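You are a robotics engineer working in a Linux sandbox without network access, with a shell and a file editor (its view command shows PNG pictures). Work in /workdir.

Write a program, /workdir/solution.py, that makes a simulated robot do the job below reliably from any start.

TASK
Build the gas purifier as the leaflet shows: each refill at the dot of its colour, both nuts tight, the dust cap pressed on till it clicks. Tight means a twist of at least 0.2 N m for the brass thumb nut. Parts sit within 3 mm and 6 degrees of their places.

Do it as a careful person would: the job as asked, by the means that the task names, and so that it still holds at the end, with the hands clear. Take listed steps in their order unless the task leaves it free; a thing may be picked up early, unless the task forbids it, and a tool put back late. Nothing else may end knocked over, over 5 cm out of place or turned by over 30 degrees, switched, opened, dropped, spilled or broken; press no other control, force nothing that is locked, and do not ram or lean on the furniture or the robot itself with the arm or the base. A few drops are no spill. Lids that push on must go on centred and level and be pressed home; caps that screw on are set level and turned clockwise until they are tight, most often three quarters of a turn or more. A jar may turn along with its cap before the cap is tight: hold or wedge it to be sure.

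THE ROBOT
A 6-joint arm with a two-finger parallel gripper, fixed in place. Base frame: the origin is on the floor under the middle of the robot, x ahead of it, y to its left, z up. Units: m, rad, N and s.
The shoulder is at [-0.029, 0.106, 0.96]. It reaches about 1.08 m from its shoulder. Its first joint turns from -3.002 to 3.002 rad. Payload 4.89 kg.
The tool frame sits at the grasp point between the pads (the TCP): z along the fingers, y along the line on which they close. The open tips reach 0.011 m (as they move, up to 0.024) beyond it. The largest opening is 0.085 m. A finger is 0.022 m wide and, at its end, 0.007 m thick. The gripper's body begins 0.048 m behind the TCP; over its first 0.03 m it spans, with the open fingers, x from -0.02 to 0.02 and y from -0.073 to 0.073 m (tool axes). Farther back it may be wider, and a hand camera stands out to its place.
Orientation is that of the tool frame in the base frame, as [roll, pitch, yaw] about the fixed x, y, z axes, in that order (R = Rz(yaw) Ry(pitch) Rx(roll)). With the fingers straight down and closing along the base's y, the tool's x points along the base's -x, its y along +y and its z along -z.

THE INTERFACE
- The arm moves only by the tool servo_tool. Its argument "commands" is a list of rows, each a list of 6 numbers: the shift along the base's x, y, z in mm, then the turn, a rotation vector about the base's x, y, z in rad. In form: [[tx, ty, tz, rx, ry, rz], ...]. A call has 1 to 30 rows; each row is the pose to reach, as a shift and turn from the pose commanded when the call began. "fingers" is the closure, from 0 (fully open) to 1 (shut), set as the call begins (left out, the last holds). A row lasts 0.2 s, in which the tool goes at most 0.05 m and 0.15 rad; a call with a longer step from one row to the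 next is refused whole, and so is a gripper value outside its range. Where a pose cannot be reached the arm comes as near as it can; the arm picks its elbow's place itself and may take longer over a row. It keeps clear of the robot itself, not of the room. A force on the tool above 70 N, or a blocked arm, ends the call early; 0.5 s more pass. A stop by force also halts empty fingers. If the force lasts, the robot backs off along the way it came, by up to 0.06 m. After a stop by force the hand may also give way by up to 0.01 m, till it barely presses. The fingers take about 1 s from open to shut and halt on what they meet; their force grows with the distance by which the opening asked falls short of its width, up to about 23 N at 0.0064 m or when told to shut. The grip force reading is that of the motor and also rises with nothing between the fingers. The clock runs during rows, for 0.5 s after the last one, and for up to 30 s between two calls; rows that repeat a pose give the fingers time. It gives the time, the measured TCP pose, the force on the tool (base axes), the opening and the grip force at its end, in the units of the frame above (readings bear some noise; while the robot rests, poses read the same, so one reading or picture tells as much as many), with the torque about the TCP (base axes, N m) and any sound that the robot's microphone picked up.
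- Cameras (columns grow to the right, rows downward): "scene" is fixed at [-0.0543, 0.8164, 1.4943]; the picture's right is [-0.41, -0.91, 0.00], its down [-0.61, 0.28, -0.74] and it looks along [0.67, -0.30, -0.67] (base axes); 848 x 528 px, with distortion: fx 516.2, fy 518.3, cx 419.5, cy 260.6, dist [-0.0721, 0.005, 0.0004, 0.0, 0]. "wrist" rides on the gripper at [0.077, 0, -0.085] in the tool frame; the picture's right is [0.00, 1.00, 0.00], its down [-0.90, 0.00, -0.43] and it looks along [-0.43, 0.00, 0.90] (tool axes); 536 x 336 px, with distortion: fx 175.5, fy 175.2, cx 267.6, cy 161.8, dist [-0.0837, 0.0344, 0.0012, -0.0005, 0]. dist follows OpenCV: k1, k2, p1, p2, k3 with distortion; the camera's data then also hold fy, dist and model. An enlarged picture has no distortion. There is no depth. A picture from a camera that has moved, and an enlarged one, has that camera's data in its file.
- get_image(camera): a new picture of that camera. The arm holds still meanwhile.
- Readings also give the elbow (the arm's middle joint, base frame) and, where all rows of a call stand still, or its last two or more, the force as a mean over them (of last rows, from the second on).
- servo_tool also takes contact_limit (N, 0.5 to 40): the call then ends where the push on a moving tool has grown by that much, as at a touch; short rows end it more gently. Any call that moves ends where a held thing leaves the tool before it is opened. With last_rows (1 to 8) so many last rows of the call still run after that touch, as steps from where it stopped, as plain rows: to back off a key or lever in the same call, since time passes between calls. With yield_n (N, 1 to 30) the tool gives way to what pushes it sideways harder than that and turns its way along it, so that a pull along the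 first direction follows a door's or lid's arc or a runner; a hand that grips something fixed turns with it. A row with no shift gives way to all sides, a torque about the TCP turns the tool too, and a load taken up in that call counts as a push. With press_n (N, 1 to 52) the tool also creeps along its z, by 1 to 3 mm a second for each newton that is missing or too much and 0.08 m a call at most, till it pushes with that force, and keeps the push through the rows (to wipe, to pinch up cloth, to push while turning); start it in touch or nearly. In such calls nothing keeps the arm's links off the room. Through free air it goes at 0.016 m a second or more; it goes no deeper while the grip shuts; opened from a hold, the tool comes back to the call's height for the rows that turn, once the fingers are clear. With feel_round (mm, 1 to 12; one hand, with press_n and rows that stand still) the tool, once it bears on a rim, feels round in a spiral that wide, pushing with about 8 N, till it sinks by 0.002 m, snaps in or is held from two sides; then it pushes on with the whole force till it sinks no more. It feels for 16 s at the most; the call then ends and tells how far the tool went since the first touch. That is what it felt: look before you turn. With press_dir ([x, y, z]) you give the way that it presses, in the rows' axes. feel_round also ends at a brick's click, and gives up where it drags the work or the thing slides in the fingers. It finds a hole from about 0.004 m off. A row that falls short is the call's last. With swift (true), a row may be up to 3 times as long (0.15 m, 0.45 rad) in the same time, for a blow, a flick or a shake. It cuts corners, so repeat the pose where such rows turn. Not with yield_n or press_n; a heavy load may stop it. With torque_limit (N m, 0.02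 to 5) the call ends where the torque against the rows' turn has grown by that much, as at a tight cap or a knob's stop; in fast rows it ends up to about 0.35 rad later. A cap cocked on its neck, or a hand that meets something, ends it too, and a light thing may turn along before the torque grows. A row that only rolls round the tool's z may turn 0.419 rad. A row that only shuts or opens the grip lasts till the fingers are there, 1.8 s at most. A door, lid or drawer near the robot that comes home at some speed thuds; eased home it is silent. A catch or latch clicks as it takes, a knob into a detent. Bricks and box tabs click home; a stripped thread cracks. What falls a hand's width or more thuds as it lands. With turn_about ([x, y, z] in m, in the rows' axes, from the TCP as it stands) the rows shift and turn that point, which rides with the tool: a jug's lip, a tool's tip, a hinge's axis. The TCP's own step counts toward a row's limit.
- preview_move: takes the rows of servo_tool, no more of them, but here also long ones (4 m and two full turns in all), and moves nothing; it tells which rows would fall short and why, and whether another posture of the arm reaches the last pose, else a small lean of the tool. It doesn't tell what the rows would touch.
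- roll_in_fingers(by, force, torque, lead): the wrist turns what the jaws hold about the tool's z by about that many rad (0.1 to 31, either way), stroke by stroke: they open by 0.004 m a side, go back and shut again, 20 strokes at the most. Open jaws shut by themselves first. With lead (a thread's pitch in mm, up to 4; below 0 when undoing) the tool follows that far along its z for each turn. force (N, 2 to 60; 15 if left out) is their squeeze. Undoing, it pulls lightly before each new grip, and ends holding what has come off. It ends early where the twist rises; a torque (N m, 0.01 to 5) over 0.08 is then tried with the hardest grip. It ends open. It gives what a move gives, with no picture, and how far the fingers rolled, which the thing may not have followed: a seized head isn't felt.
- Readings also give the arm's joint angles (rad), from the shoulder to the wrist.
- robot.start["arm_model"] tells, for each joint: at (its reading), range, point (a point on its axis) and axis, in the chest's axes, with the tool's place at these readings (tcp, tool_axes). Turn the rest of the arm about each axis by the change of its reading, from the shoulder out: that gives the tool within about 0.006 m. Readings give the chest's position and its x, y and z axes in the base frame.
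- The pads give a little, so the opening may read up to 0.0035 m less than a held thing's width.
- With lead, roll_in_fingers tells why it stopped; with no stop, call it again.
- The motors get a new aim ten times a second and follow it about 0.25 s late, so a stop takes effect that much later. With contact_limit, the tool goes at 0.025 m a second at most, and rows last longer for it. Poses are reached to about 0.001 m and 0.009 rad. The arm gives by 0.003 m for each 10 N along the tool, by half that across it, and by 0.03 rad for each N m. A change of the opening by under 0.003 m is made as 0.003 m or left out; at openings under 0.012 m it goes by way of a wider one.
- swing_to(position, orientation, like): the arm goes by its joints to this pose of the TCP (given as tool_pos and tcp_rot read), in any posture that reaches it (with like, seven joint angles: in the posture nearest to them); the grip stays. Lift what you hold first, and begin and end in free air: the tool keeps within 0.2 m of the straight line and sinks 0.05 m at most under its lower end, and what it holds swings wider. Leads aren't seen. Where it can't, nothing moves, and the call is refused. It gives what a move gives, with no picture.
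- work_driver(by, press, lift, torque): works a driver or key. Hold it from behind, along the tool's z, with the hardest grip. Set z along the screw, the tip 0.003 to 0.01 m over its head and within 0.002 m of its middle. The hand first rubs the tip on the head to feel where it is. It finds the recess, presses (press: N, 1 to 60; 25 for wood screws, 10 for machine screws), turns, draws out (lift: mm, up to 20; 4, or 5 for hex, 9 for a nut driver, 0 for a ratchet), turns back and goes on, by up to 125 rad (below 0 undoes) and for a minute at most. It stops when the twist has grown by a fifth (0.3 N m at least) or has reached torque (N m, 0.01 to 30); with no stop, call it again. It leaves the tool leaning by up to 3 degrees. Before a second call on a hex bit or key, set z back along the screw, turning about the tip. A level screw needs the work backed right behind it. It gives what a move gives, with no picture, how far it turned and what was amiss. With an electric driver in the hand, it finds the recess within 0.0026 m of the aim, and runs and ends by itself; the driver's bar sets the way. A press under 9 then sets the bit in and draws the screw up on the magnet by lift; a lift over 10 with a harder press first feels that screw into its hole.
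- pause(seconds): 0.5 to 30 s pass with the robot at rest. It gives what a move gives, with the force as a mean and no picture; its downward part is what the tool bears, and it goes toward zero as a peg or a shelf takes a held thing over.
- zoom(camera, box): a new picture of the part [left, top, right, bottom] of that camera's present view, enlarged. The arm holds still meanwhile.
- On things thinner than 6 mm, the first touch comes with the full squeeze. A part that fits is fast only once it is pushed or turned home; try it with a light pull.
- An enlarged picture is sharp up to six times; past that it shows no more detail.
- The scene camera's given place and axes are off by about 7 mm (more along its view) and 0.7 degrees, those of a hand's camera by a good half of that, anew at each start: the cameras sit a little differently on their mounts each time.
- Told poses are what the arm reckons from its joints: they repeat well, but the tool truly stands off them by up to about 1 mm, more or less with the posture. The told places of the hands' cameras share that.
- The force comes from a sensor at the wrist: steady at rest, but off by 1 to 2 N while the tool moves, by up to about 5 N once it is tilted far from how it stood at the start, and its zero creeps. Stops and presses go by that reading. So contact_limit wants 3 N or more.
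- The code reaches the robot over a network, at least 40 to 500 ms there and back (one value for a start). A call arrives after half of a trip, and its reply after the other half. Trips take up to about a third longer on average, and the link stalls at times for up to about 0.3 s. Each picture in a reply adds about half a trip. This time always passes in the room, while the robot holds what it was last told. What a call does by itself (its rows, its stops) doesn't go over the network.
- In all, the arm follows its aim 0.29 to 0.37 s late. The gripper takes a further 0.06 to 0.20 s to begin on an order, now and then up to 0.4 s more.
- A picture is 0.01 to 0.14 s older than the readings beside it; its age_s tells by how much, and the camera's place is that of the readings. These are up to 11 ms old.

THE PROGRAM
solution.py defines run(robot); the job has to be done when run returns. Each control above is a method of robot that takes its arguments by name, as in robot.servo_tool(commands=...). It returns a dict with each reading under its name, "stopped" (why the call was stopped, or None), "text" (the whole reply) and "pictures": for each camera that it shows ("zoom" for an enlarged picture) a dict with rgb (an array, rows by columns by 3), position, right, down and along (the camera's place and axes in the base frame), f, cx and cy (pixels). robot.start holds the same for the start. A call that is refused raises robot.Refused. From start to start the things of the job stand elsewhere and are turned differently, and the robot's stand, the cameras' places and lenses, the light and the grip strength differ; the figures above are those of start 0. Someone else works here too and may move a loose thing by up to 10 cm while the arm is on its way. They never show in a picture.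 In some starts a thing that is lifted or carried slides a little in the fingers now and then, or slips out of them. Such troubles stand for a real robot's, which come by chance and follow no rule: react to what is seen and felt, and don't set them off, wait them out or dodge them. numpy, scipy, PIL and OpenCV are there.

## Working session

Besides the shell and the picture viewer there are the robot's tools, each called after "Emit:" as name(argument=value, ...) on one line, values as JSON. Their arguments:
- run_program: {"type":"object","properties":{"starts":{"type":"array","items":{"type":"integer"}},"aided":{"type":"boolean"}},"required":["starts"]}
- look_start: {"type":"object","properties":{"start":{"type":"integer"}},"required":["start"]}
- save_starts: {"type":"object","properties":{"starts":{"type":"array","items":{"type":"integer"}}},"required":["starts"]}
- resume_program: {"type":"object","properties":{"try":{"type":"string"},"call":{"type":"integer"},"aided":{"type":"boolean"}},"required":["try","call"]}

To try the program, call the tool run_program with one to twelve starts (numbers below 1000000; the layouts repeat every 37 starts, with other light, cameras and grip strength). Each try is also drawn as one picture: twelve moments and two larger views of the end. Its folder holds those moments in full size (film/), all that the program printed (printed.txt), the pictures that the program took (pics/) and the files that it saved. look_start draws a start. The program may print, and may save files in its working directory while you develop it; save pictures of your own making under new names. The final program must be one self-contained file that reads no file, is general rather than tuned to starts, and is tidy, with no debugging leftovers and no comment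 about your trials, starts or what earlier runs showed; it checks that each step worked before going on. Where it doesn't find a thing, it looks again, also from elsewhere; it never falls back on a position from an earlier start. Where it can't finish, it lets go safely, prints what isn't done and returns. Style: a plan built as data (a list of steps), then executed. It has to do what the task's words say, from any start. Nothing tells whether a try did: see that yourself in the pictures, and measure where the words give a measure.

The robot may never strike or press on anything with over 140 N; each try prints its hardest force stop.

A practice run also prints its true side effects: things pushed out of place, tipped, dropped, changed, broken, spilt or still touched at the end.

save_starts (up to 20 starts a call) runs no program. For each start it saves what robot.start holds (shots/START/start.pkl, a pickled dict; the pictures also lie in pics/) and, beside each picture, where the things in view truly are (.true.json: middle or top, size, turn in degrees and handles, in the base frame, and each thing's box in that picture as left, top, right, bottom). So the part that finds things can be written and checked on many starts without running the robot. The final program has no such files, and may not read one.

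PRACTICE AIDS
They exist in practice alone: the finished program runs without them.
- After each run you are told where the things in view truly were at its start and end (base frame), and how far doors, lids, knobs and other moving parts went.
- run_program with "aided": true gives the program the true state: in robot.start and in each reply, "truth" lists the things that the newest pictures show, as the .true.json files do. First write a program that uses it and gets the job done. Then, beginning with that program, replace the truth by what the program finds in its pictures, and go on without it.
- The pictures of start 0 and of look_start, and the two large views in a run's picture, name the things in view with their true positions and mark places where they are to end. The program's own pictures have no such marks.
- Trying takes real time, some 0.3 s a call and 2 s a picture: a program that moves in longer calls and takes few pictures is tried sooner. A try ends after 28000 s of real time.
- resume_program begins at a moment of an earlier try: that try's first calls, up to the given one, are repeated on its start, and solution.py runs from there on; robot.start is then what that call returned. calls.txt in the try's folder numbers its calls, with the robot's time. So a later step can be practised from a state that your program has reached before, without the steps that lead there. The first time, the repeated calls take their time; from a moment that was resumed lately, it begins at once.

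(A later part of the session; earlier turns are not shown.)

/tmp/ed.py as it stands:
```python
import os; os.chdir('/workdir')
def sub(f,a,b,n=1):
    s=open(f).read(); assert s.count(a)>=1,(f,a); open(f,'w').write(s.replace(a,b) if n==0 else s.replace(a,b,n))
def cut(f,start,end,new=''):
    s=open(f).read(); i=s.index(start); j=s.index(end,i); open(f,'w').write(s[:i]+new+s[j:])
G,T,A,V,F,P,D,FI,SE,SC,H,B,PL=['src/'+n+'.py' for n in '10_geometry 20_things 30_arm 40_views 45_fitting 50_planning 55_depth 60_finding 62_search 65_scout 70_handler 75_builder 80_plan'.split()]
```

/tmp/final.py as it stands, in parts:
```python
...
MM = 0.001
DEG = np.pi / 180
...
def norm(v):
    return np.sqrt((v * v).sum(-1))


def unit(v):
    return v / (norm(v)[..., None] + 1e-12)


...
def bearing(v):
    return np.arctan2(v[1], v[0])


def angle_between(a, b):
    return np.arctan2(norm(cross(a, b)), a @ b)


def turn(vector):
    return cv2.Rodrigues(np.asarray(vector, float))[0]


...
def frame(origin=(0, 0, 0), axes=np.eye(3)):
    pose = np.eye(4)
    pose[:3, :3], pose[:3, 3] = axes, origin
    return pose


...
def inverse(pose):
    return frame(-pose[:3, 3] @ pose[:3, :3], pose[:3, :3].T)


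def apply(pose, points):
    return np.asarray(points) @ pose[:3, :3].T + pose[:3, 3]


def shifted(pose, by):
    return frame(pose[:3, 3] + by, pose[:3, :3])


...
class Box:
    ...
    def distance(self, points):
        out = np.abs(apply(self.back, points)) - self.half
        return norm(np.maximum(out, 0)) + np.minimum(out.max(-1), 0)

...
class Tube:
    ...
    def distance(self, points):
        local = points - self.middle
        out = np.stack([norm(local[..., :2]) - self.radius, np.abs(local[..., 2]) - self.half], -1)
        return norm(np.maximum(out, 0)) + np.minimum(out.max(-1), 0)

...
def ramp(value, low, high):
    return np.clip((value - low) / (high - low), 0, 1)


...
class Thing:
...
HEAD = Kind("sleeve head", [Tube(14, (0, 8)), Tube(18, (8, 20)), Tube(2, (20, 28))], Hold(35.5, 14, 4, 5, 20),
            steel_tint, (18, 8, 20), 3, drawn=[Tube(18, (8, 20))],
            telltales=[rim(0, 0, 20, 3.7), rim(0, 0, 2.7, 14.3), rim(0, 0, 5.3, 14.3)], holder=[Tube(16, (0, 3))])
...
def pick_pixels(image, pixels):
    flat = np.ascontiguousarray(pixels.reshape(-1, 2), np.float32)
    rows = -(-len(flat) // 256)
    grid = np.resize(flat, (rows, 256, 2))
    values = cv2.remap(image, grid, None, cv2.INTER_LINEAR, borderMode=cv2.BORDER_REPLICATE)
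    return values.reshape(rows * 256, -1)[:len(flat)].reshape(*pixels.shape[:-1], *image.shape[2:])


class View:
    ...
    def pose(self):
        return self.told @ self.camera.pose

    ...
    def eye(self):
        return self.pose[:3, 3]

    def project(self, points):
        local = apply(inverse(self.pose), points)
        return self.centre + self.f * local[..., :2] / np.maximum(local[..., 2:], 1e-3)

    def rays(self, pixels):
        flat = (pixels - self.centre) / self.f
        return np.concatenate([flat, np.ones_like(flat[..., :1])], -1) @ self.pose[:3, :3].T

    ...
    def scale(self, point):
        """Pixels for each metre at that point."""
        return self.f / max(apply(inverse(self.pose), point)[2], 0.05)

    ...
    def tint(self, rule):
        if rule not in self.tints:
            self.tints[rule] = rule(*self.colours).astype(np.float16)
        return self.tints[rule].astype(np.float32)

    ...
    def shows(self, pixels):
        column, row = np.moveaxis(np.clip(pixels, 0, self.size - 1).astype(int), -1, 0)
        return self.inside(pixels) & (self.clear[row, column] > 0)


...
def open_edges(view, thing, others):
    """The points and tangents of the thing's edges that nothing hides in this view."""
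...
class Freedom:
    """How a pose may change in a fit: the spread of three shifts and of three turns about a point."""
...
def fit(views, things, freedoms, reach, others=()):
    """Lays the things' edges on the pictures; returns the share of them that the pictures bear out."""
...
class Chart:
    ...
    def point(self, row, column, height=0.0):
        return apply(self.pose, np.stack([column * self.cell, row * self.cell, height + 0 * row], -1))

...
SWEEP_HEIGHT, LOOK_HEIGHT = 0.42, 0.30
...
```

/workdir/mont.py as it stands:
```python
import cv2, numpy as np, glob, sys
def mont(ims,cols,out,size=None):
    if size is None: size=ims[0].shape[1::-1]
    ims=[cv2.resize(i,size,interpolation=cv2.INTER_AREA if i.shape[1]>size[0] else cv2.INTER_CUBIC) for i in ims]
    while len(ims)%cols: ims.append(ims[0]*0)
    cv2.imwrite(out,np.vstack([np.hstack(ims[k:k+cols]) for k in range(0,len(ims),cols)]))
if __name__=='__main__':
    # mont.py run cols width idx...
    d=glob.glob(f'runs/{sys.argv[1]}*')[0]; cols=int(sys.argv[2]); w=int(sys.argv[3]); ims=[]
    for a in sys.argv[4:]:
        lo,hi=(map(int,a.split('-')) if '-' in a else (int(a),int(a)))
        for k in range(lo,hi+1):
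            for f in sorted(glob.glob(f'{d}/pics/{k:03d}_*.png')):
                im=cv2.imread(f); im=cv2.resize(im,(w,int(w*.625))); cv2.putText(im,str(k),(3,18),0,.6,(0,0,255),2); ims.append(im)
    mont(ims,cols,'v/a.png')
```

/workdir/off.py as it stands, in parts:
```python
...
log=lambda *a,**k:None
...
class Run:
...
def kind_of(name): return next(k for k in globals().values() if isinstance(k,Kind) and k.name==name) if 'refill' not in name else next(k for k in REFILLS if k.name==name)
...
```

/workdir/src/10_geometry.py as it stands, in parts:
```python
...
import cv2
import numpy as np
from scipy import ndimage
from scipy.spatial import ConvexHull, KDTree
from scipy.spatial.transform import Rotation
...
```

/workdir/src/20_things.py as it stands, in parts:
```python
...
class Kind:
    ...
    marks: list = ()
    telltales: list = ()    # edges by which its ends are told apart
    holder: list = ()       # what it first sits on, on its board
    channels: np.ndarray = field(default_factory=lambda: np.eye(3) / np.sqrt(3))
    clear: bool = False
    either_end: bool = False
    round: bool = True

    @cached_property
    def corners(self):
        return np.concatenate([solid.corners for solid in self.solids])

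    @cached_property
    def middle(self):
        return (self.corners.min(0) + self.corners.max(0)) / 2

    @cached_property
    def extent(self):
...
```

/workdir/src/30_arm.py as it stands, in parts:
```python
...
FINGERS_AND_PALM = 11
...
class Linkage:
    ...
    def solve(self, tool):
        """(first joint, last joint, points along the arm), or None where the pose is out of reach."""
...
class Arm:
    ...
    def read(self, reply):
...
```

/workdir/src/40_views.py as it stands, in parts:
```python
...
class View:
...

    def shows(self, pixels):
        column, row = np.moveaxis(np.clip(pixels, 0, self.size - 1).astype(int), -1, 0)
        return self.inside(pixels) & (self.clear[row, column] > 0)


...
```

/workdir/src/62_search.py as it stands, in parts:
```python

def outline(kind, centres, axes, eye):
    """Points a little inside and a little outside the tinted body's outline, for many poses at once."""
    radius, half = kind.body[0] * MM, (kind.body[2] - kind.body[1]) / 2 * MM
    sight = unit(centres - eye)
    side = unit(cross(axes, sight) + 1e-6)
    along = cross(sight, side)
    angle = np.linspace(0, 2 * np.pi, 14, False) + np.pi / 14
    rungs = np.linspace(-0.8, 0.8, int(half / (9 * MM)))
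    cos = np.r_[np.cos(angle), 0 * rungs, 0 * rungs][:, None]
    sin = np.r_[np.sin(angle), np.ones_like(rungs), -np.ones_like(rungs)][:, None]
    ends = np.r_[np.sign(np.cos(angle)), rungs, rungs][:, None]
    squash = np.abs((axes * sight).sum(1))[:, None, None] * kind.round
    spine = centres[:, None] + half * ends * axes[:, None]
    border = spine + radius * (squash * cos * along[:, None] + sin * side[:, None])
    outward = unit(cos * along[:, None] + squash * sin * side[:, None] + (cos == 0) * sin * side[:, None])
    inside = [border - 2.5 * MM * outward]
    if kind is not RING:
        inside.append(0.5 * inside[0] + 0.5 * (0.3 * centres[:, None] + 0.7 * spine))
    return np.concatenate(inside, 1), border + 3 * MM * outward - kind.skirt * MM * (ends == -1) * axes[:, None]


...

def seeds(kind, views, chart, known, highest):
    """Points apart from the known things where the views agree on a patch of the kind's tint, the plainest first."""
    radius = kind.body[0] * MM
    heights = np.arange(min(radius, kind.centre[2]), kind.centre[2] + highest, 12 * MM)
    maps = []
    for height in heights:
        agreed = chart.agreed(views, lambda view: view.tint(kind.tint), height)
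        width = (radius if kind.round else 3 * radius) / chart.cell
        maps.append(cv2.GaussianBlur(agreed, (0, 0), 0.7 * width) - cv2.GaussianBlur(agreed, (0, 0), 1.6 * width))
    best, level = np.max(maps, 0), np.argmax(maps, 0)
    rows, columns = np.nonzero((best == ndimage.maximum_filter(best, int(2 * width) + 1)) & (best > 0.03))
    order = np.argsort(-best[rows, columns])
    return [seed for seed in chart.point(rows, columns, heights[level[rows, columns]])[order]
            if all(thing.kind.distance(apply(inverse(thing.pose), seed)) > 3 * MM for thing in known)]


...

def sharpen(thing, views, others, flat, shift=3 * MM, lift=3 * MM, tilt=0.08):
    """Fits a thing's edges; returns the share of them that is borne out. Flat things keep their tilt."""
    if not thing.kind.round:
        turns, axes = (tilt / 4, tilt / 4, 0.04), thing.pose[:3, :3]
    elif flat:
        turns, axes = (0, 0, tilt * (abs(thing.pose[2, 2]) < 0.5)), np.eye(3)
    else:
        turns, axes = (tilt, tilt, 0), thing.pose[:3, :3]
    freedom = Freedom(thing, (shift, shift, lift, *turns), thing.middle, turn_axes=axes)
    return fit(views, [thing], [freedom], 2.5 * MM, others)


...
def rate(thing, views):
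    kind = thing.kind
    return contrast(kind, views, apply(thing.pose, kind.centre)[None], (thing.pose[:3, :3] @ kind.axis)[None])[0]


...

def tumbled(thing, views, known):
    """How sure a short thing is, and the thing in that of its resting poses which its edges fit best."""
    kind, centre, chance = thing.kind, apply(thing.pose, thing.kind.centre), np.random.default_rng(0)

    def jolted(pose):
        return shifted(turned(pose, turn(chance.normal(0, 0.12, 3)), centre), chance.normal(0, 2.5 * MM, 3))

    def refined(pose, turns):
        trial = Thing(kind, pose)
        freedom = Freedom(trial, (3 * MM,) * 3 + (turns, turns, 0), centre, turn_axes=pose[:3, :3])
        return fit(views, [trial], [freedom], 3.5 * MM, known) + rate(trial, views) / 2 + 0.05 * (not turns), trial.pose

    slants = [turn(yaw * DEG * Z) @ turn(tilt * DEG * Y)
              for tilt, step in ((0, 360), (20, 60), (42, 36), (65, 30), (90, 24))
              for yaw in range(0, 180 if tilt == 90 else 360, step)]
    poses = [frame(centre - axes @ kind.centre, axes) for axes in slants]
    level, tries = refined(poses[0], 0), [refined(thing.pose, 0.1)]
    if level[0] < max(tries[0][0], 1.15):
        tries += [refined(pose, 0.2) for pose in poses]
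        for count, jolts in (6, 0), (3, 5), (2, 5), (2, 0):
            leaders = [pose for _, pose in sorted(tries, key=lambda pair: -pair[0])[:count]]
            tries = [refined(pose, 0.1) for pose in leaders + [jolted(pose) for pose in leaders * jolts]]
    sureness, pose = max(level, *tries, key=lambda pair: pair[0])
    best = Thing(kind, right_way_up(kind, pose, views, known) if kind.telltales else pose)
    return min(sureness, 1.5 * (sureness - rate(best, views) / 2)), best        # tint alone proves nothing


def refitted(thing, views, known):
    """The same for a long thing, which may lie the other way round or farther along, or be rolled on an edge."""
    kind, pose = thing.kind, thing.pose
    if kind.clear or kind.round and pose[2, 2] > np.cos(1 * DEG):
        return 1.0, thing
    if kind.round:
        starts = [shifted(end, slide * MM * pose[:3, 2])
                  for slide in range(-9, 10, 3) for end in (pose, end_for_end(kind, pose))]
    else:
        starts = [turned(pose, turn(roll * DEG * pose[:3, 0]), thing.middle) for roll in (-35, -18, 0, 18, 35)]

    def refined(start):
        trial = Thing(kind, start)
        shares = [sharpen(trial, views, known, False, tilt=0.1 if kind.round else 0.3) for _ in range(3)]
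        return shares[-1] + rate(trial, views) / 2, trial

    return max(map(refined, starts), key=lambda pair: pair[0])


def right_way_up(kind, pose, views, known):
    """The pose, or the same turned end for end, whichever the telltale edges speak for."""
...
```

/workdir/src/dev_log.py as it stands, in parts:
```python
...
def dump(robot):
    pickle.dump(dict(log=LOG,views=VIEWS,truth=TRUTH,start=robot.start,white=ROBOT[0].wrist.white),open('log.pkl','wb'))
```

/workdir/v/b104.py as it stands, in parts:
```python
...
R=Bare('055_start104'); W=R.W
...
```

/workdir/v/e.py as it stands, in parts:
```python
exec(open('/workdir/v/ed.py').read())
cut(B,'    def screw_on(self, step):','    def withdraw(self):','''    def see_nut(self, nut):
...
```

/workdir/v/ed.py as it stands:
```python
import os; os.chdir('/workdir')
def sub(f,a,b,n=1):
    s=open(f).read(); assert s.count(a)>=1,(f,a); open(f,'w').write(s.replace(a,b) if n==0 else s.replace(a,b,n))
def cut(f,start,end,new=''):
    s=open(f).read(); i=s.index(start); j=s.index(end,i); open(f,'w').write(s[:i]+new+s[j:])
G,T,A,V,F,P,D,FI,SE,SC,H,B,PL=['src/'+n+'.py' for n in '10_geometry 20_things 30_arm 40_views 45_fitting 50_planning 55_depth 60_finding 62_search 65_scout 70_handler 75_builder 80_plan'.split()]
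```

```bash
cd /workdir; cp src_old55/62_search.py src/; cat > v/dense.py <<'EOF'
GRAIN, WAYS = 0.8 * MM, 12      # the size of a cell and the number of directions in maps of edges


def edge_maps(view, centre, half):
    """For each direction, how plain the edges are that face that way; on a square of cells about the centre."""
    steps = np.arange(-half, half + 1) * GRAIN * view.scale(centre)
    pixels = view.project(centre) + np.stack(np.meshgrid(steps, steps), -1)
    maps = []
    for angle in np.arange(WAYS) * np.pi / WAYS:
        across, along = GRAIN * view.scale(centre) * turn(angle * Z).T[:2, :2]
        slope = np.mean([pick_pixels(view.logs, pixels + aside * along + across / 2)
                         - pick_pixels(view.logs, pixels + aside * along - across / 2) for aside in np.arange(-2, 2.1, 0.5)], 0)
        maps.append(norm(slope) / np.sqrt(3))
    maps = np.array(maps)
    maps = ramp(maps, 0.02, 0.12) * ramp(maps / (maps.max(0) + 1e-6), 0.8, 0.97) * view.shows(pixels)
    return ndimage.gaussian_filter(ndimage.maximum_filter(maps, (1, 2, 2)), (0, 0.7, 0.7)).astype(np.float32)


def outlined(kind, views, centre, known, reach=24 * MM, marks=True):
    """Things of the kind within reach of the centre whose edges the views show best, by trying all poses."""
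    marked = replace(kind, marks=kind.telltales) if marks else kind
    span, size = int(1.8 * reach / GRAIN), int(1.3 * kind.extent / GRAIN)
    places = centre + (np.indices((33,) * 3).reshape(3, -1).T / 16 - 1) * reach
    places = places[norm(places - centre) < 1.2 * reach]
    for thing in known:
        places = places[thing.kind.distance(apply(inverse(thing.pose), places)) > 3 * MM]
    span = int(1.3 * reach / GRAIN)

    def cells(view, points, limit):
        offsets = (view.project(points) - view.project(centre)) / (GRAIN * view.scale(centre))
        return np.clip(np.rint(offsets).astype(int) + limit, 0, 2 * limit).T[::-1]

    windows = [np.lib.stride_tricks.sliding_window_view(edge_maps(view, centre, span + size), (2 * span + 1,) * 2, (1, 2)) for view in views]
    spots, found = [tuple(cells(view, places, span)) for view in views], []
    for k in range(N):
        axes = turn(2.4 * k * Z) @ turn(np.arccos(1 - (2 - kind.either_end) * k / (N-1)) * Y)
        thing, total, count = Thing(marked, frame(centre - axes @ kind.centre, axes)), 0, 0
        for view, window, spot in zip(views, windows, spots):
            points, tangents = open_edges(view, thing, ())
            ahead, here = (view.project(apply(thing.pose, points + by * tangents)) for by in (0.1 * MM, 0))
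            ways = np.rint(bearing((ahead - here).T) / np.pi * WAYS + WAYS / 2).astype(int) % WAYS
            total, count = total + window[(ways, *cells(view, apply(thing.pose, points), size))].sum(0)[spot], count + len(points)
        found.append((total.max() / count, Thing(kind, shifted(thing.pose, places[np.argmax(total)] - centre))))
    return sorted(found, key=lambda pair: -pair[0])
N=400
EOF
cat > v/t.py <<'EOF'
exec(open('/workdir/v/b104.py').read()); exec(open('/workdir/v/dense.py').read())
C=np.array([.7844,.3554,.7677]); A=unit(np.array([-.9,.38,-.23]))
now=[t for t in now if not (t.kind is HEAD and t is now[15])]
def centre(vs):
    M=np.zeros((3,3)); r=np.zeros(3)
    for v in vs:
        d=unit(v.rays(v.size/2.)); P=np.eye(3)-np.outer(d,d); M+=P; r+=P@v.eye
    return np.linalg.solve(M,r)
for ks in map(int,sys.argv[1:]):
  vs=[R.view(k) for k in range(ks,ks+3)]; c=centre(vs)
  if 20*MM<norm(c-C)<60*MM: c=C+unit(c-C)*20*MM
  for marks in True,False:
    t0=time.time(); f=outlined(HEAD,vs,c,now,marks=marks); t1=time.time()-t0
    out=[]
    for s0,T in f[:5]:
        e0=norm(T.middle-C)/MM; a0=angle_between(T.pose[:3,2],A)/DEG
        for _ in range(2): s=fit(vs,[T],[Freedom(T,(3*MM,)*3+(.1,.1,0),T.middle,turn_axes=T.pose[:3,:3])],3.5*MM,now)
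        out.append(f"{s0:.2f} {e0:.0f}mm {a0:.0f}d -> {s:.2f} {norm(T.middle-C)/MM:.0f}mm {angle_between(T.pose[:3,2],A)/DEG:.0f}d")
    print(ks,marks,f'{t1:.1f}s',' | '.join(out),flush=True)
  R.cache={}
EOF
(timeout 560 python3 v/t.py 208 266 356 386 435 519 > /tmp/o1 2>&1 &  timeout 560 python3 v/t.py 228 234 254 263 320 487 > /tmp/o2 2>&1; wait); cat /tmp/o1 /tmp/o2
```

```text
cal 1.0 [0.66710565 0.45498334 0.83863902]
208 True 5.0s 0.59 1mm 1d -> 0.50 0mm 1d | 0.54 5mm 10d -> 0.40 6mm 7d | 0.53 2mm 9d -> 0.47 1mm 3d | 0.49 2mm 12d -> 0.50 0mm 1d | 0.49 5mm 168d -> 0.37 4mm 165d
208 False 3.8s 0.55 1mm 1d -> 0.50 0mm 1d | 0.49 5mm 168d -> 0.37 4mm 165d | 0.49 5mm 10d -> 0.40 6mm 7d | 0.48 2mm 175d -> 0.51 0mm 178d | 0.45 3mm 173d -> 0.26 5mm 170d
266 True 4.7s 0.57 3mm 1d -> 0.63 1mm 1d | 0.55 4mm 10d -> 0.29 3mm 10d | 0.53 6mm 168d -> 0.34 6mm 170d | 0.53 4mm 9d -> 0.28 4mm 10d | 0.53 3mm 12d -> 0.63 1mm 1d
266 False 3.6s 0.58 3mm 175d -> 0.60 1mm 180d | 0.57 3mm 1d -> 0.63 1mm 1d | 0.50 4mm 12d -> 0.63 1mm 1d | 0.49 6mm 123d -> 0.31 6mm 119d | 0.49 2mm 138d -> 0.30 2mm 139d
356 True 5.4s 0.57 3mm 1d -> 0.61 1mm 0d | 0.56 5mm 10d -> 0.25 5mm 12d | 0.54 2mm 12d -> 0.62 1mm 0d | 0.53 6mm 168d -> 0.31 7mm 165d | 0.53 4mm 9d -> 0.31 4mm 11d
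356 False 3.4s 0.58 3mm 1d -> 0.61 1mm 0d | 0.56 2mm 175d -> 0.56 1mm 180d | 0.51 2mm 12d -> 0.62 1mm 0d | 0.50 5mm 168d -> 0.30 4mm 166d | 0.49 3mm 173d -> 0.57 1mm 180d
386 True 4.6s 0.61 1mm 1d -> 0.58 0mm 1d | 0.55 3mm 10d -> 0.42 2mm 7d | 0.52 3mm 9d -> 0.27 3mm 9d | 0.49 3mm 168d -> 0.35 4mm 165d | 0.48 2mm 12d -> 0.60 0mm 1d
386 False 4.2s 0.57 1mm 1d -> 0.58 0mm 1d | 0.51 3mm 168d -> 0.35 4mm 165d | 0.50 1mm 175d -> 0.54 0mm 180d | 0.49 3mm 10d -> 0.42 2mm 7d | 0.45 5mm 126d -> 0.23 6mm 128d
435 True 5.1s 0.57 1mm 1d -> 0.55 1mm 0d | 0.55 4mm 10d -> 0.33 3mm 11d | 0.54 4mm 9d -> 0.28 4mm 10d | 0.52 2mm 12d -> 0.56 1mm 1d | 0.52 5mm 168d -> 0.33 5mm 163d
435 False 3.5s 0.57 1mm 1d -> 0.55 1mm 0d | 0.55 2mm 175d -> 0.54 1mm 180d | 0.51 3mm 173d -> 0.54 1mm 179d | 0.50 4mm 12d -> 0.56 1mm 1d | 0.48 8mm 123d -> 0.31 8mm 126d
519 True 4.4s 0.59 2mm 1d -> 0.65 1mm 0d | 0.54 6mm 10d -> 0.27 6mm 12d | 0.53 4mm 9d -> 0.29 4mm 10d | 0.52 4mm 12d -> 0.65 1mm 1d | 0.52 6mm 168d -> 0.30 6mm 170d
519 False 3.7s 0.58 1mm 1d -> 0.64 1mm 1d | 0.56 4mm 175d -> 0.59 1mm 180d | 0.51 4mm 12d -> 0.65 1mm 1d | 0.49 5mm 123d -> 0.24 5mm 126d | 0.49 3mm 138d -> 0.31 2mm 139d
cal 1.0 [0.66710565 0.45498334 0.83863902]
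228 True 5.0s 0.41 188mm 82d -> 0.31 187mm 79d | 0.36 163mm 93d -> 0.20 163mm 94d | 0.34 192mm 77d -> 0.24 191mm 76d | 0.34 209mm 83d -> 0.23 210mm 82d | 0.34 163mm 94d -> 0.20 162mm 86d
228 False 4.7s 0.42 163mm 82d -> 0.27 165mm 79d | 0.38 189mm 83d -> 0.27 189mm 86d | 0.38 196mm 95d -> 0.22 195mm 99d | 0.38 184mm 103d -> 0.28 184mm 102d | 0.36 171mm 83d -> 0.23 170mm 84d
234 True 4.8s 0.35 162mm 58d -> 0.30 162mm 56d | 0.33 162mm 94d -> 0.34 162mm 97d | 0.32 165mm 84d -> 0.28 163mm 91d | 0.31 168mm 72d -> 0.25 166mm 80d | 0.30 193mm 63d -> 0.28 194mm 59d
234 False 3.5s 0.38 162mm 58d -> 0.31 162mm 55d | 0.31 162mm 94d -> 0.35 162mm 94d | 0.31 162mm 61d -> 0.29 162mm 64d | 0.31 162mm 64d -> 0.34 162mm 68d | 0.30 167mm 84d -> 0.27 167mm 90d
254 True 4.6s 0.29 702mm 160d -> 0.22 702mm 157d | 0.29 726mm 111d -> 0.24 726mm 116d | 0.28 725mm 65d -> 0.23 725mm 64d | 0.27 716mm 29d -> 0.35 716mm 32d | 0.26 693mm 114d -> 0.24 693mm 117d
254 False 3.6s 0.33 702mm 29d -> 0.28 702mm 32d | 0.33 704mm 20d -> 0.25 704mm 20d | 0.32 703mm 160d -> 0.22 703mm 157d | 0.32 693mm 114d -> 0.24 693mm 117d | 0.30 713mm 38d -> 0.31 714mm 32d
263 True 4.6s 0.34 712mm 111d -> 0.35 712mm 116d | 0.33 702mm 121d -> 0.24 700mm 117d | 0.32 717mm 70d -> 0.18 717mm 67d | 0.31 708mm 160d -> 0.23 706mm 157d | 0.30 716mm 125d -> 0.17 716mm 124d
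263 False 4.8s 0.38 707mm 20d -> 0.23 706mm 20d | 0.37 708mm 160d -> 0.23 706mm 157d | 0.34 705mm 29d -> 0.21 705mm 31d | 0.33 704mm 152d -> 0.21 704mm 152d | 0.32 717mm 111d -> 0.29 716mm 116d
320 True 4.8s 0.41 188mm 82d -> 0.25 186mm 81d | 0.34 169mm 93d -> 0.16 169mm 95d | 0.34 171mm 91d -> 0.30 171mm 94d | 0.34 166mm 83d -> 0.19 165mm 83d | 0.33 168mm 94d -> 0.15 170mm 92d
320 False 3.6s 0.41 188mm 82d -> 0.25 186mm 81d | 0.37 186mm 103d -> 0.23 185mm 104d | 0.36 165mm 83d -> 0.32 166mm 82d | 0.35 173mm 95d -> 0.15 173mm 94d | 0.34 169mm 93d -> 0.16 169mm 95d
487 True 4.5s 0.35 149mm 83d -> 0.24 151mm 82d | 0.34 133mm 77d -> 0.24 134mm 78d | 0.32 124mm 93d -> 0.23 123mm 101d | 0.32 134mm 82d -> 0.23 133mm 79d | 0.32 120mm 89d -> 0.15 120mm 86d
487 False 4.1s 0.38 121mm 82d -> 0.26 122mm 79d | 0.37 120mm 103d -> 0.28 120mm 101d | 0.37 121mm 83d -> 0.35 120mm 82d | 0.36 143mm 95d -> 0.22 143mm 97d | 0.34 123mm 77d -> 0.20 122mm 78d
```

```bash
cd /workdir; cat src/dev_log.py; cat > v/t2.py <<'EOF'
exec(open('/workdir/off.py').read())
out=[]
for d in sorted(glob.glob('runs/0[345]*')):
    try: D=pickle.load(open(d+'/log.pkl','rb'))
    except Exception as e: continue
    L=D['log']
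    for i,e in enumerate(L):
        if e['tag']=='seek' and e.get('things'):
            n,p=e['things'][0][:2]
            k=kind_of(n)
            if k.short and abs(p[2,2])<np.cos(6*DEG):
                vs=[x['view'] for x in L[:i] if x['tag']=='round'][-3:]
                out.append((d,n,p,vs,i)); 
pickle.dump(out,open('v/tumb.pkl','wb'))
from collections import Counter
print(len(out),Counter((n,int(np.arccos(abs(p[2,2]))/DEG//20)*20) for d,n,p,vs,i in out))
EOF
timeout 500 python3 v/t2.py
```

```text
import pickle, time
LOG=[]; TRUTH={}; SHOW=True; ROBOT=[None]; VIEWS=[]
_shoot=Camera.crop
def _logged(self,*a):
    v=_shoot(self,*a); v.index=len(VIEWS)
    VIEWS.append(dict(name=self.name,tool=v.tool,opening=self.arm.opening,position=v.told[:3,3],right=v.told[:3,0],down=v.told[:3,1],along=v.told[:3,2],f=v.f,cx=v.centre[0],cy=v.centre[1]))
    return v
Camera.crop=_logged
LOGF=[None]
def log(tag,*a,view=None,things=(),only=True):
    if not only: return
    def f(x):
        if isinstance(x,np.ndarray): return '['+' '.join('%.2f'%y for y in x.ravel())+']'
        return '%.2f'%x if isinstance(x,(float,np.floating)) else str(x).replace('\n',' | ')
    if LOGF[0] is None: LOGF[0]=open('log.txt','w')
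    t=ROBOT[0].arm.reply['t'] if ROBOT[0] else 0
    LOGF[0].write('%6.1f %s%s %s\n'%(t,tag,'' if view is None else '#%d'%view.index,' '.join(map(f,a)))); LOGF[0].flush()
    if view is not None: LOG.append(dict(tag=tag,view=view.index,cam=view.camera.pose,things=[(t.kind.name,t.pose) for t in things],all=[(t.kind.name,t.pose) for t in ROBOT[0].bench.things] if ROBOT[0] and ROBOT[0].bench else []))
def dump(robot):
    pickle.dump(dict(log=LOG,views=VIEWS,truth=TRUTH,start=robot.start,white=ROBOT[0].wrist.white),open('log.pkl','wb'))
186 Counter({('seal ring', 0): 123, ('seal ring', 20): 36, ('seal ring', 80): 6, ('thumb nut', 80): 6, ('dust cap', 80): 4, ('frit', 80): 4, ('thumb nut', 0): 2, ('frit', 40): 2, ('thumb nut', 20): 1, ('sleeve head', 40): 1, ('sleeve head', 0): 1})
```

```bash
cd /workdir; cat > v/e1.py <<'EOF'
exec(open('/workdir/v/ed.py').read())
cut(SE,'def tumbled(thing','def refitted(','''def edge_maps(view, centre, half):
    """How plain the edges are that run each way, on a square of cells about the centre."""
    cell, slopes = GRAIN * view.scale(centre), []
    pixels = view.project(centre) + cell * (np.indices((2 * half + 1,) * 2).T - half)
    for way in range(WAYS):
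        along, across = cell * turn(way * np.pi / WAYS * Z).T[:2, :2]
        left, right = (np.mean([pick_pixels(view.logs, pixels + side * across + step * along)
                                for step in np.linspace(-2, 2, 9)], 0) for side in (-0.5, 0.5))
        slopes.append(norm(left - right) / np.sqrt(3))
    plain = ramp(np.array(slopes), 0.02, 0.12) * ramp(slopes / (np.max(slopes, 0) + 1e-6), 0.8, 0.97)
    return ndimage.gaussian_filter(ndimage.maximum_filter(plain * view.shows(pixels), (1, 2, 2)), (0, 0.7, 0.7))


def outlined(kind, views, centre, known, reach=20 * MM):
    """For a short thing's axis in each of many directions, where near the centre its edges are plainest; best first."""
    marked, span, size = replace(kind, marks=kind.telltales), int(1.3 * reach / GRAIN), int(1.3 * kind.extent / GRAIN)
    places = centre + reach * (np.indices((31,) * 3).reshape(3, -1).T / 15 - 1)
    free = [other.kind.distance(apply(inverse(other.pose), places)) > 3 * MM for other in known]
    places = np.r_[[centre], places[np.all([norm(places - centre) < 1.2 * reach, *free], 0)]]

    def cells(view, points, half):
        steps = (view.project(points) - view.project(centre)) / (GRAIN * view.scale(centre))
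        return tuple(np.clip(np.rint(steps).astype(int) + half, 0, 2 * half).T[::-1])

    maps = [edge_maps(view, centre, span + size).astype(np.float32) for view in views]
    spots, found = [cells(view, places, span) for view in views], []
    for k, upward in enumerate(np.arange(1, 0 if kind.either_end else -1, -0.005)):
        axes = turn(137.5 * k * DEG * Z) @ turn(np.arccos(upward) * Y)
        thing, total, count = Thing(marked, frame(centre - axes @ kind.centre, axes)), 0, 1
        for view, plain, spot in zip(views, maps, spots):
            points, tangents = open_edges(view, thing, ())
            points, ahead = apply(thing.pose, points), apply(thing.pose, points + 0.1 * MM * tangents)
            ways = np.rint(bearing((view.project(ahead) - view.project(points)).T) / np.pi * WAYS).astype(int) % WAYS
            windows = sliding_window_view(plain, (2 * span + 1,) * 2, (1, 2))[(ways, *cells(view, points, size))]
            total, count = total + windows.sum(0)[spot], count + len(points)
        found.append((total.max() / count, shifted(thing.pose, places[np.argmax(total)] - centre)))
    return [pose for _, pose in sorted(found, key=lambda pair: -pair[0])]


def tumbled(thing, views, known):
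    """How sure a short thing is, and the thing in that pose near this one which its edges fit best."""
    kind, centre = thing.kind, apply(thing.pose, thing.kind.centre)

    def refined(pose, turns=0.1):
        trial = Thing(kind, pose)
        freedom = Freedom(trial, (3 * MM,) * 3 + (turns, turns, 0), apply(pose, kind.centre), turn_axes=pose[:3, :3])
        return fit(views, [trial], [freedom], 3.5 * MM, known) + rate(trial, views) / 2 + 0.05 * (not turns), trial.pose

    level, tries = refined(frame(centre - kind.centre), 0), [refined(thing.pose)]
    if level[0] < max(tries[0][0], 1.15):
        tries += map(refined, outlined(kind, views, centre, known)[:16])
        for count in 6, 2:
            tries = [refined(pose) for _, pose in sorted(tries, key=lambda pair: -pair[0])[:count]]
        level = max(level, refined(frame(apply(tries[0][1], kind.centre) - kind.centre), 0), key=lambda pair: pair[0])
    sureness, pose = max(level, *tries, key=lambda pair: pair[0])
    best = Thing(kind, right_way_up(kind, pose, views, known) if kind.telltales else pose)
    return min(sureness, 1.5 * (sureness - rate(best, views) / 2)), best        # tint alone proves nothing


''')
sub(SE,'''

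def outline(kind, centres''','''

GRAIN, WAYS = 0.8 * MM, 12      # maps of edges: the size of a cell, and how many directions they tell apart


def outline(kind, centres''')
sub(G,'import numpy as np\n','import numpy as np\nfrom numpy.lib.stride_tricks import sliding_window_view\n')
EOF
python3 v/e1.py; sed -n '/^def tumbled/,/^def refitted/p' src/62_search.py | tail -8
cat > v/t2.py <<'EOF'
exec(open('/workdir/off.py').read())
src=open('src_old55/62_search.py').read(); exec(src[src.index('def tumbled'):src.index('def refitted')].replace('def tumbled','def tumbled0'))
cases=pickle.load(open('v/tumb.pkl','rb'))
ring=[c for c in cases if c[1]=='seal ring']; ring.sort(key=lambda c:abs(c[2][2,2]))
cases=[c for c in cases if c[1]!='seal ring']+ring[:8]+ring[8::12]
rng=np.random.default_rng(1); R=None
for j,(d,n,p,vs,i) in enumerate(cases):
    off=rng.normal(size=3)*3*MM
    if j%2!=int(sys.argv[1]): continue
    if R is None or not R.d.endswith(d): R=Run('/workdir/'+d)
    k=kind_of(n); views=[R.view(v) for v in vs]; R.cache={}; R.W.pose=R.log[i]['cam']; T=Thing(k,p)
    known=[Thing(kind_of(a),b) for a,b in R.log[i].get('all',[])]; known=[t for t in known if not (t.kind is k and norm(t.middle-T.middle)<15*MM)]
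    lead=Thing(k,frame(apply(p,k.centre)+off-k.centre)); out=[]
    for f in tumbled0,tumbled:
        t0=time.time(); s,B=f(lead,views,known); a=angle_between(B.pose[:3,2],p[:3,2])/DEG
        out.append(f"{s:.2f} {norm(B.middle-T.middle)/MM:4.1f}mm {min(a,180-a) if k.either_end else a:3.0f}d {time.time()-t0:3.0f}s")
    print(d[5:],f'{n:12s}',f'{np.arccos(p[2,2])/DEG:3.0f}',' | '.join(out),flush=True)
EOF
(timeout 570 python3 v/t2.py 0 > /tmp/o1 2>&1 &  timeout 570 python3 v/t2.py 1 > /tmp/o2 2>&1; wait); cat /tmp/o1 /tmp/o2
```

```text
            tries = [refined(pose) for _, pose in sorted(tries, key=lambda pair: -pair[0])[:count]]
        level = max(level, refined(frame(apply(tries[0][1], kind.centre) - kind.centre), 0), key=lambda pair: pair[0])
    sureness, pose = max(level, *tries, key=lambda pair: pair[0])
    best = Thing(kind, right_way_up(kind, pose, views, known) if kind.telltales else pose)
    return min(sureness, 1.5 * (sureness - rate(best, views) / 2)), best        # tint alone proves nothing


def refitted(thing, views, known):
043_start16 thumb nut    161 1.33  4.3mm 161d   0s | 1.33  4.3mm 161d   0s
047_start22 thumb nut      7 1.31  0.1mm   1d   4s | 1.31  0.1mm   0d   6s
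048_start1 dust cap      89 0.88  0.1mm   0d   5s | 0.90  1.0mm   0d   6s
048_start1 sleeve head   57 0.91  0.2mm   3d   5s | 0.92  0.4mm   1d   6s
048_start1 frit          86 0.49  9.2mm  20d   4s | 1.10  0.2mm   5d   5s
048_start5 dust cap      89 0.47  3.4mm  76d   4s | 0.97  1.0mm   0d   5s
048_start5 thumb nut     93 0.38  4.8mm  17d   4s | 0.85  0.0mm   0d   7s
048_start5 frit          86 0.91  0.1mm   1d   4s | 0.92  0.6mm   3d   4s
049_start1 thumb nut     88 0.98  0.0mm   0d   4s | 0.96  0.0mm   0d   7s
051_start9 thumb nut     90 1.19  0.0mm   0d   4s | 1.23  0.0mm   0d   8s
054_start33 sleeve head   18 1.11  0.0mm   0d   4s | 1.11  0.0mm   0d   7s
044_start6 seal ring     90 1.16  0.1mm   1d   4s | 1.17  0.1mm   1d   5s
044_start6 seal ring     90 1.08  0.1mm   0d   4s | 1.08  0.0mm   0d   5s
044_start6 seal ring     90 1.13  0.0mm   0d   4s | 1.14  0.0mm   0d   5s
032_start0 seal ring     33 0.78  0.2mm   0d   5s | 0.75  0.0mm   0d   5s
037_start1 seal ring     24 1.20  0.0mm   0d   5s | 1.20  0.0mm   0d   4s
045_start16 seal ring     19 1.22  0.0mm   0d   5s | 1.22  0.0mm   0d   5s
047_start4 seal ring     15 1.00  0.3mm   3d   4s | 1.01  0.0mm   0d   5s
053_start29 seal ring     13 0.74  1.0mm   7d   5s | 1.06  0.0mm   0d   5s
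052_start13 seal ring     12 1.25  0.0mm   0d   4s | 1.26  0.0mm   0d   5s
049_start11 seal ring     12 0.50  6.0mm  25d   4s | 1.22  0.0mm   0d   6s
049_start14 seal ring     10 1.24  0.0mm   0d   5s | 1.27  0.0mm   0d   5s
043_start2 thumb nut    157 1.35  4.5mm 157d   1s | 1.35  4.5mm 157d   0s
048_start1 dust cap      89 0.94  1.0mm   0d   4s | 0.95  0.0mm   0d   6s
048_start1 thumb nut     90 1.06  0.0mm   0d   7s | 1.07  0.0mm   0d   8s
048_start1 frit          87 0.95  1.0mm   5d   4s | 1.09  0.0mm   0d   4s
048_start5 dust cap      89 0.93  0.0mm   0d   4s | 0.92  1.0mm   0d   5s
048_start5 thumb nut     90 0.42  1.2mm 159d   4s | 1.10  0.5mm   1d   7s
048_start5 frit          86 0.89  0.1mm   1d   4s | 0.98  1.5mm   4d   4s
049_start1 thumb nut     90 1.03  0.0mm   0d   6s | 1.03  0.0mm   0d   8s
049_start11 frit          41 1.22  0.0mm   0d   4s | 1.25  0.0mm   0d   5s
053_start25 frit          47 0.82  2.7mm   4d   5s | 1.12  0.2mm   3d   6s
044_start6 seal ring     90 0.78  2.6mm   8d   4s | 1.19  0.1mm   0d   5s
044_start6 seal ring     90 1.06  0.1mm   0d   4s | 1.06  0.1mm   0d   5s
044_start6 seal ring     90 0.69  5.8mm   1d   4s | 1.19  0.0mm   0d   5s
032_start0 seal ring     34 0.44  6.7mm  15d   5s | 0.81  1.1mm   1d   5s
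032_start0 seal ring     33 0.76  0.1mm   0d   5s | 0.78  0.1mm   0d   5s
037_start2 seal ring     24 0.85  2.3mm   7d   5s | 1.12  0.0mm   0d   5s
045_start16 seal ring     18 1.20  0.0mm   0d   5s | 1.20  0.0mm   0d   6s
052_start13 seal ring     13 1.26  0.0mm   0d   6s | 1.28  0.0mm   0d   5s
044_start11 seal ring     12 1.29  0.0mm   0d   5s | 1.28  0.0mm   0d   6s
053_start23 seal ring     12 1.30  0.0mm   0d   6s | 1.29  0.0mm   0d   6s
048_start7 seal ring     11 0.41 10.2mm  73d   5s | 1.15  0.0mm   0d   5s
```

```bash
cd /workdir; cat > v/e1.py <<'EOF'
exec(open('/workdir/v/ed.py').read())
cut(V,'    @cached_property\n    def clear(self)','    def shows(self','''    def past(self, solids):
        """1 on the pixels that look past these solids, each of which is given by its corners."""
        mask = np.ones(self.rgb.shape[:2], np.uint8)
        for corners in solids:
            corners = corners[apply(inverse(self.pose), corners)[:, 2] > 5 * MM]
            if len(corners) > 2:
                hull = cv2.convexHull(np.clip(self.project(corners), -9999, 9999).astype(np.int32))
                cv2.fillConvexPoly(mask, hull, 0)
        return cv2.erode(mask, np.ones((9, 9), np.uint8))

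    @cached_property
    def clear(self):
        """1 where the fingers do not hide the bench."""
        return self.past(apply(self.tool, solid.corners) for solid in self.hand[:FINGERS_AND_PALM])

''')
cut(SE,'def seeds(kind','def sharpen(','''def seeds(kind, views, chart, known, highest, image_of=None, least=0.03):
    """Points apart from the known things where the views agree on a patch of the kind's size, the plainest first.

    It is a patch of the kind's tint, unless another image of each view is given.
    """
    radius = kind.body[0] * MM
    heights = np.arange(min(radius, kind.centre[2]), kind.centre[2] + highest, 12 * MM)
    maps = []
    for height in heights:
        agreed = chart.agreed(views, image_of or (lambda view: view.tint(kind.tint)), height)
        width = (radius if kind.round else 3 * radius) / chart.cell
        maps.append(cv2.GaussianBlur(agreed, (0, 0), 0.7 * width) - cv2.GaussianBlur(agreed, (0, 0), 1.6 * width))
    best, level = np.max(maps, 0), np.argmax(maps, 0)
    rows, columns = np.nonzero((best == ndimage.maximum_filter(best, int(2 * width) + 1)) & (best > least))
    order = np.argsort(-best[rows, columns])
    log("seeds", kind.name, best[rows, columns][order][:5], only=bool(image_of))
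    return [seed for seed in chart.point(rows, columns, heights[level[rows, columns]])[order]
            if all(thing.kind.distance(apply(inverse(thing.pose), seed)) > 3 * MM for thing in known)]


def hunches(kind, views, chart, known, highest=18 * MM, **patch):
    return [Thing(kind, frame(seed - kind.centre)) for seed in seeds(kind, views, chart, known, highest, **patch)]


def novelty(view, former, parts):
    """How much each pixel has changed since a former view from the same place, but for these parts' corners."""
    pixels = np.indices(view.size).T
    there = former.project(view.eye + SWEEP_HEIGHT * view.rays(pixels))
    step = cv2.GaussianBlur(view.logs - pick_pixels(former.logs, there), (0, 0), 1.5)
    red, green, blue = cv2.split(step - np.median(step, (0, 1)).astype(np.float32))
    change = np.sqrt(green ** 2 + 16 * ((red - green) ** 2 + (blue - green) ** 2))
    return (ramp(change, 0.1, 0.3) * former.shows(there) * view.past(parts)).astype(np.float32)


''')
EOF
python3 v/e1.py
cat > v/t2.py <<'EOF'
exec(open('/workdir/off.py').read())
import re
for d in sorted(glob.glob('runs/04[4-9]*')+glob.glob('runs/05[0-4]*')):
    try: D=pickle.load(open(d+'/log.pkl','rb'))
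    except Exception as e: continue
    L=D['log']; near=[e['view'] for e in L if e['tag']=='near'][::5]
    if len(near)>1 and any(e['tag']=='cal' for e in L):
        print(d,[(k,int(norm(D['views'][k]['position']-D['views'][near[0]]['position'])/MM)) for k in near],[l.strip()[:70] for l in open(d+'/log.txt') if 'TROUBLE' in l][:4])
EOF
timeout 500 python3 v/t2.py
```

```text
runs/044_start11 [(7, 0), (107, 1)] ['640.6 TROUBLE stopped in row 7: the held thing left the tool; the comm', '857.7 TROUBLE row 5 steps farther than a row can; nothing moved']
runs/044_start15 [(7, 0), (78, 0), (98, 1), (166, 0)] ['102.8 TROUBLE the dust cap is not where it was seen', '189.4 TROUBLE the fingers did not close on the seal ring', '791.0 TROUBLE stopped in row 6: the held thing left the tool; the comm']
runs/044_start6 [(7, 0), (44, 1), (62, 2), (100, 2), (122, 1), (154, 1), (171, 1), (291, 1), (318, 0), (356, 1), (370, 1), (384, 1), (398, 1), (412, 2), (426, 2)] ['147.1 TROUBLE the fingers did not close on the seal ring', '169.8 TROUBLE the fingers did not close on the seal ring', '236.7 TROUBLE stopped in row 7: the held thing left the tool; the comm', '372.3 TROUBLE the fingers did not close on the seal ring']
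runs/046_start19 [(7, 0), (28, 0)] ['180.1 TROUBLE stopped in row 1: the held thing left the tool; the comm']
runs/046_start26 [(7, 0), (29, 1)] ['105.5 TROUBLE the thumb nut is not where it was seen', '111.2 TROUBLE the thumb nut is not where it was seen', '163.8 TROUBLE the frit is not where it was seen']
runs/046_start3 [(7, 0), (29, 1)] ['167.1 TROUBLE the sleeve head is not where it was seen']
runs/046_start9 [(7, 0), (29, 1)] ['161.4 TROUBLE the frit is not where it was seen']
runs/047_start14 [(7, 0), (37, 2), (94, 1), (111, 2), (233, 1), (247, 1), (261, 1), (275, 1), (289, 1), (303, 0)] ['161.2 TROUBLE stopped in row 7: the held thing left the tool; the comm', '302.2 TROUBLE there is no room to grip the seal ring', '394.9 TROUBLE there is no room to grip the seal ring', '409.9 TROUBLE there is no room to grip the seal ring']
runs/047_start22 [(7, 0), (91, 1), (203, 1), (248, 1)] ['461.4 TROUBLE stopped in row 1: the held thing left the tool; the comm', '566.5 TROUBLE the blue refill is not where it was seen', '1035.2 TROUBLE stopped in row 9: the held thing left the tool; the com', '1428.8 TROUBLE stopped in row 4: the held thing left the tool; the com']
runs/048_start12 [(22, 0), (90, 2), (143, 2), (161, 3)] ['568.5 TROUBLE the fingers did not close on the seal ring', '747.2 TROUBLE there is no room to grip the seal ring', '821.9 TROUBLE the fingers did not close on the seal ring', '899.0 TROUBLE the fingers did not close on the seal ring']
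runs/049_start11 [(7, 0), (83, 1)] ['518.1 TROUBLE stopped in row 5: the held thing left the tool; the comm', '799.4 TROUBLE the black refill is not where it was seen', '1320.4 TROUBLE the sleeve head is not where it was seen']
runs/050_start11 [(7, 0), (53, 99)] ['294.0 TROUBLE stopped in row 4: the held thing left the tool; the comm']
runs/051_start9 [(7, 0), (215, 1)] ['1284.2 TROUBLE stopped in row 5: the held thing left the tool; the com']
runs/052_start20 [(7, 0), (133, 1), (190, 1), (216, 1), (269, 1)] ['835.9 TROUBLE stopped in row 5: the held thing left the tool; the comm', '1171.8 TROUBLE stopped in row 5: the held thing left the tool; the com', '1294.0 TROUBLE stopped in row 4: the held thing left the tool; the com', '1731.2 TROUBLE stopped in row 11: the held thing left the tool; the co']
runs/052_start21 [(7, 0), (211, 0)] ['1363.1 TROUBLE stopped in row 10: the held thing left the tool; the co']
runs/053_start25 [(7, 0), (83, 1), (114, 1), (145, 0), (194, 1), (262, 1)] ['585.7 TROUBLE stopped in row 5: the held thing left the tool; the comm', '899.4 TROUBLE there is no room to grip the blue refill', '929.1 TROUBLE there is no room to grip the blue refill', '1212.8 TROUBLE there is no room to grip the black refill']
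runs/054_start12 [(22, 0), (138, 67), (188, 17)] ['680.4 TROUBLE stopped in row 5: the held thing left the tool; the comm', '919.4 TROUBLE stopped in row 1: the held thing left the tool; the comm']
runs/054_start33 [(7, 0), (138, 64), (190, 20), (224, 1)] ['888.0 TROUBLE stopped in row 4: the held thing left the tool; the comm', '1185.1 TROUBLE stopped in row 1: the held thing left the tool; the com', '1344.8 TROUBLE stopped in row 10: the held thing left the tool; the co']
```

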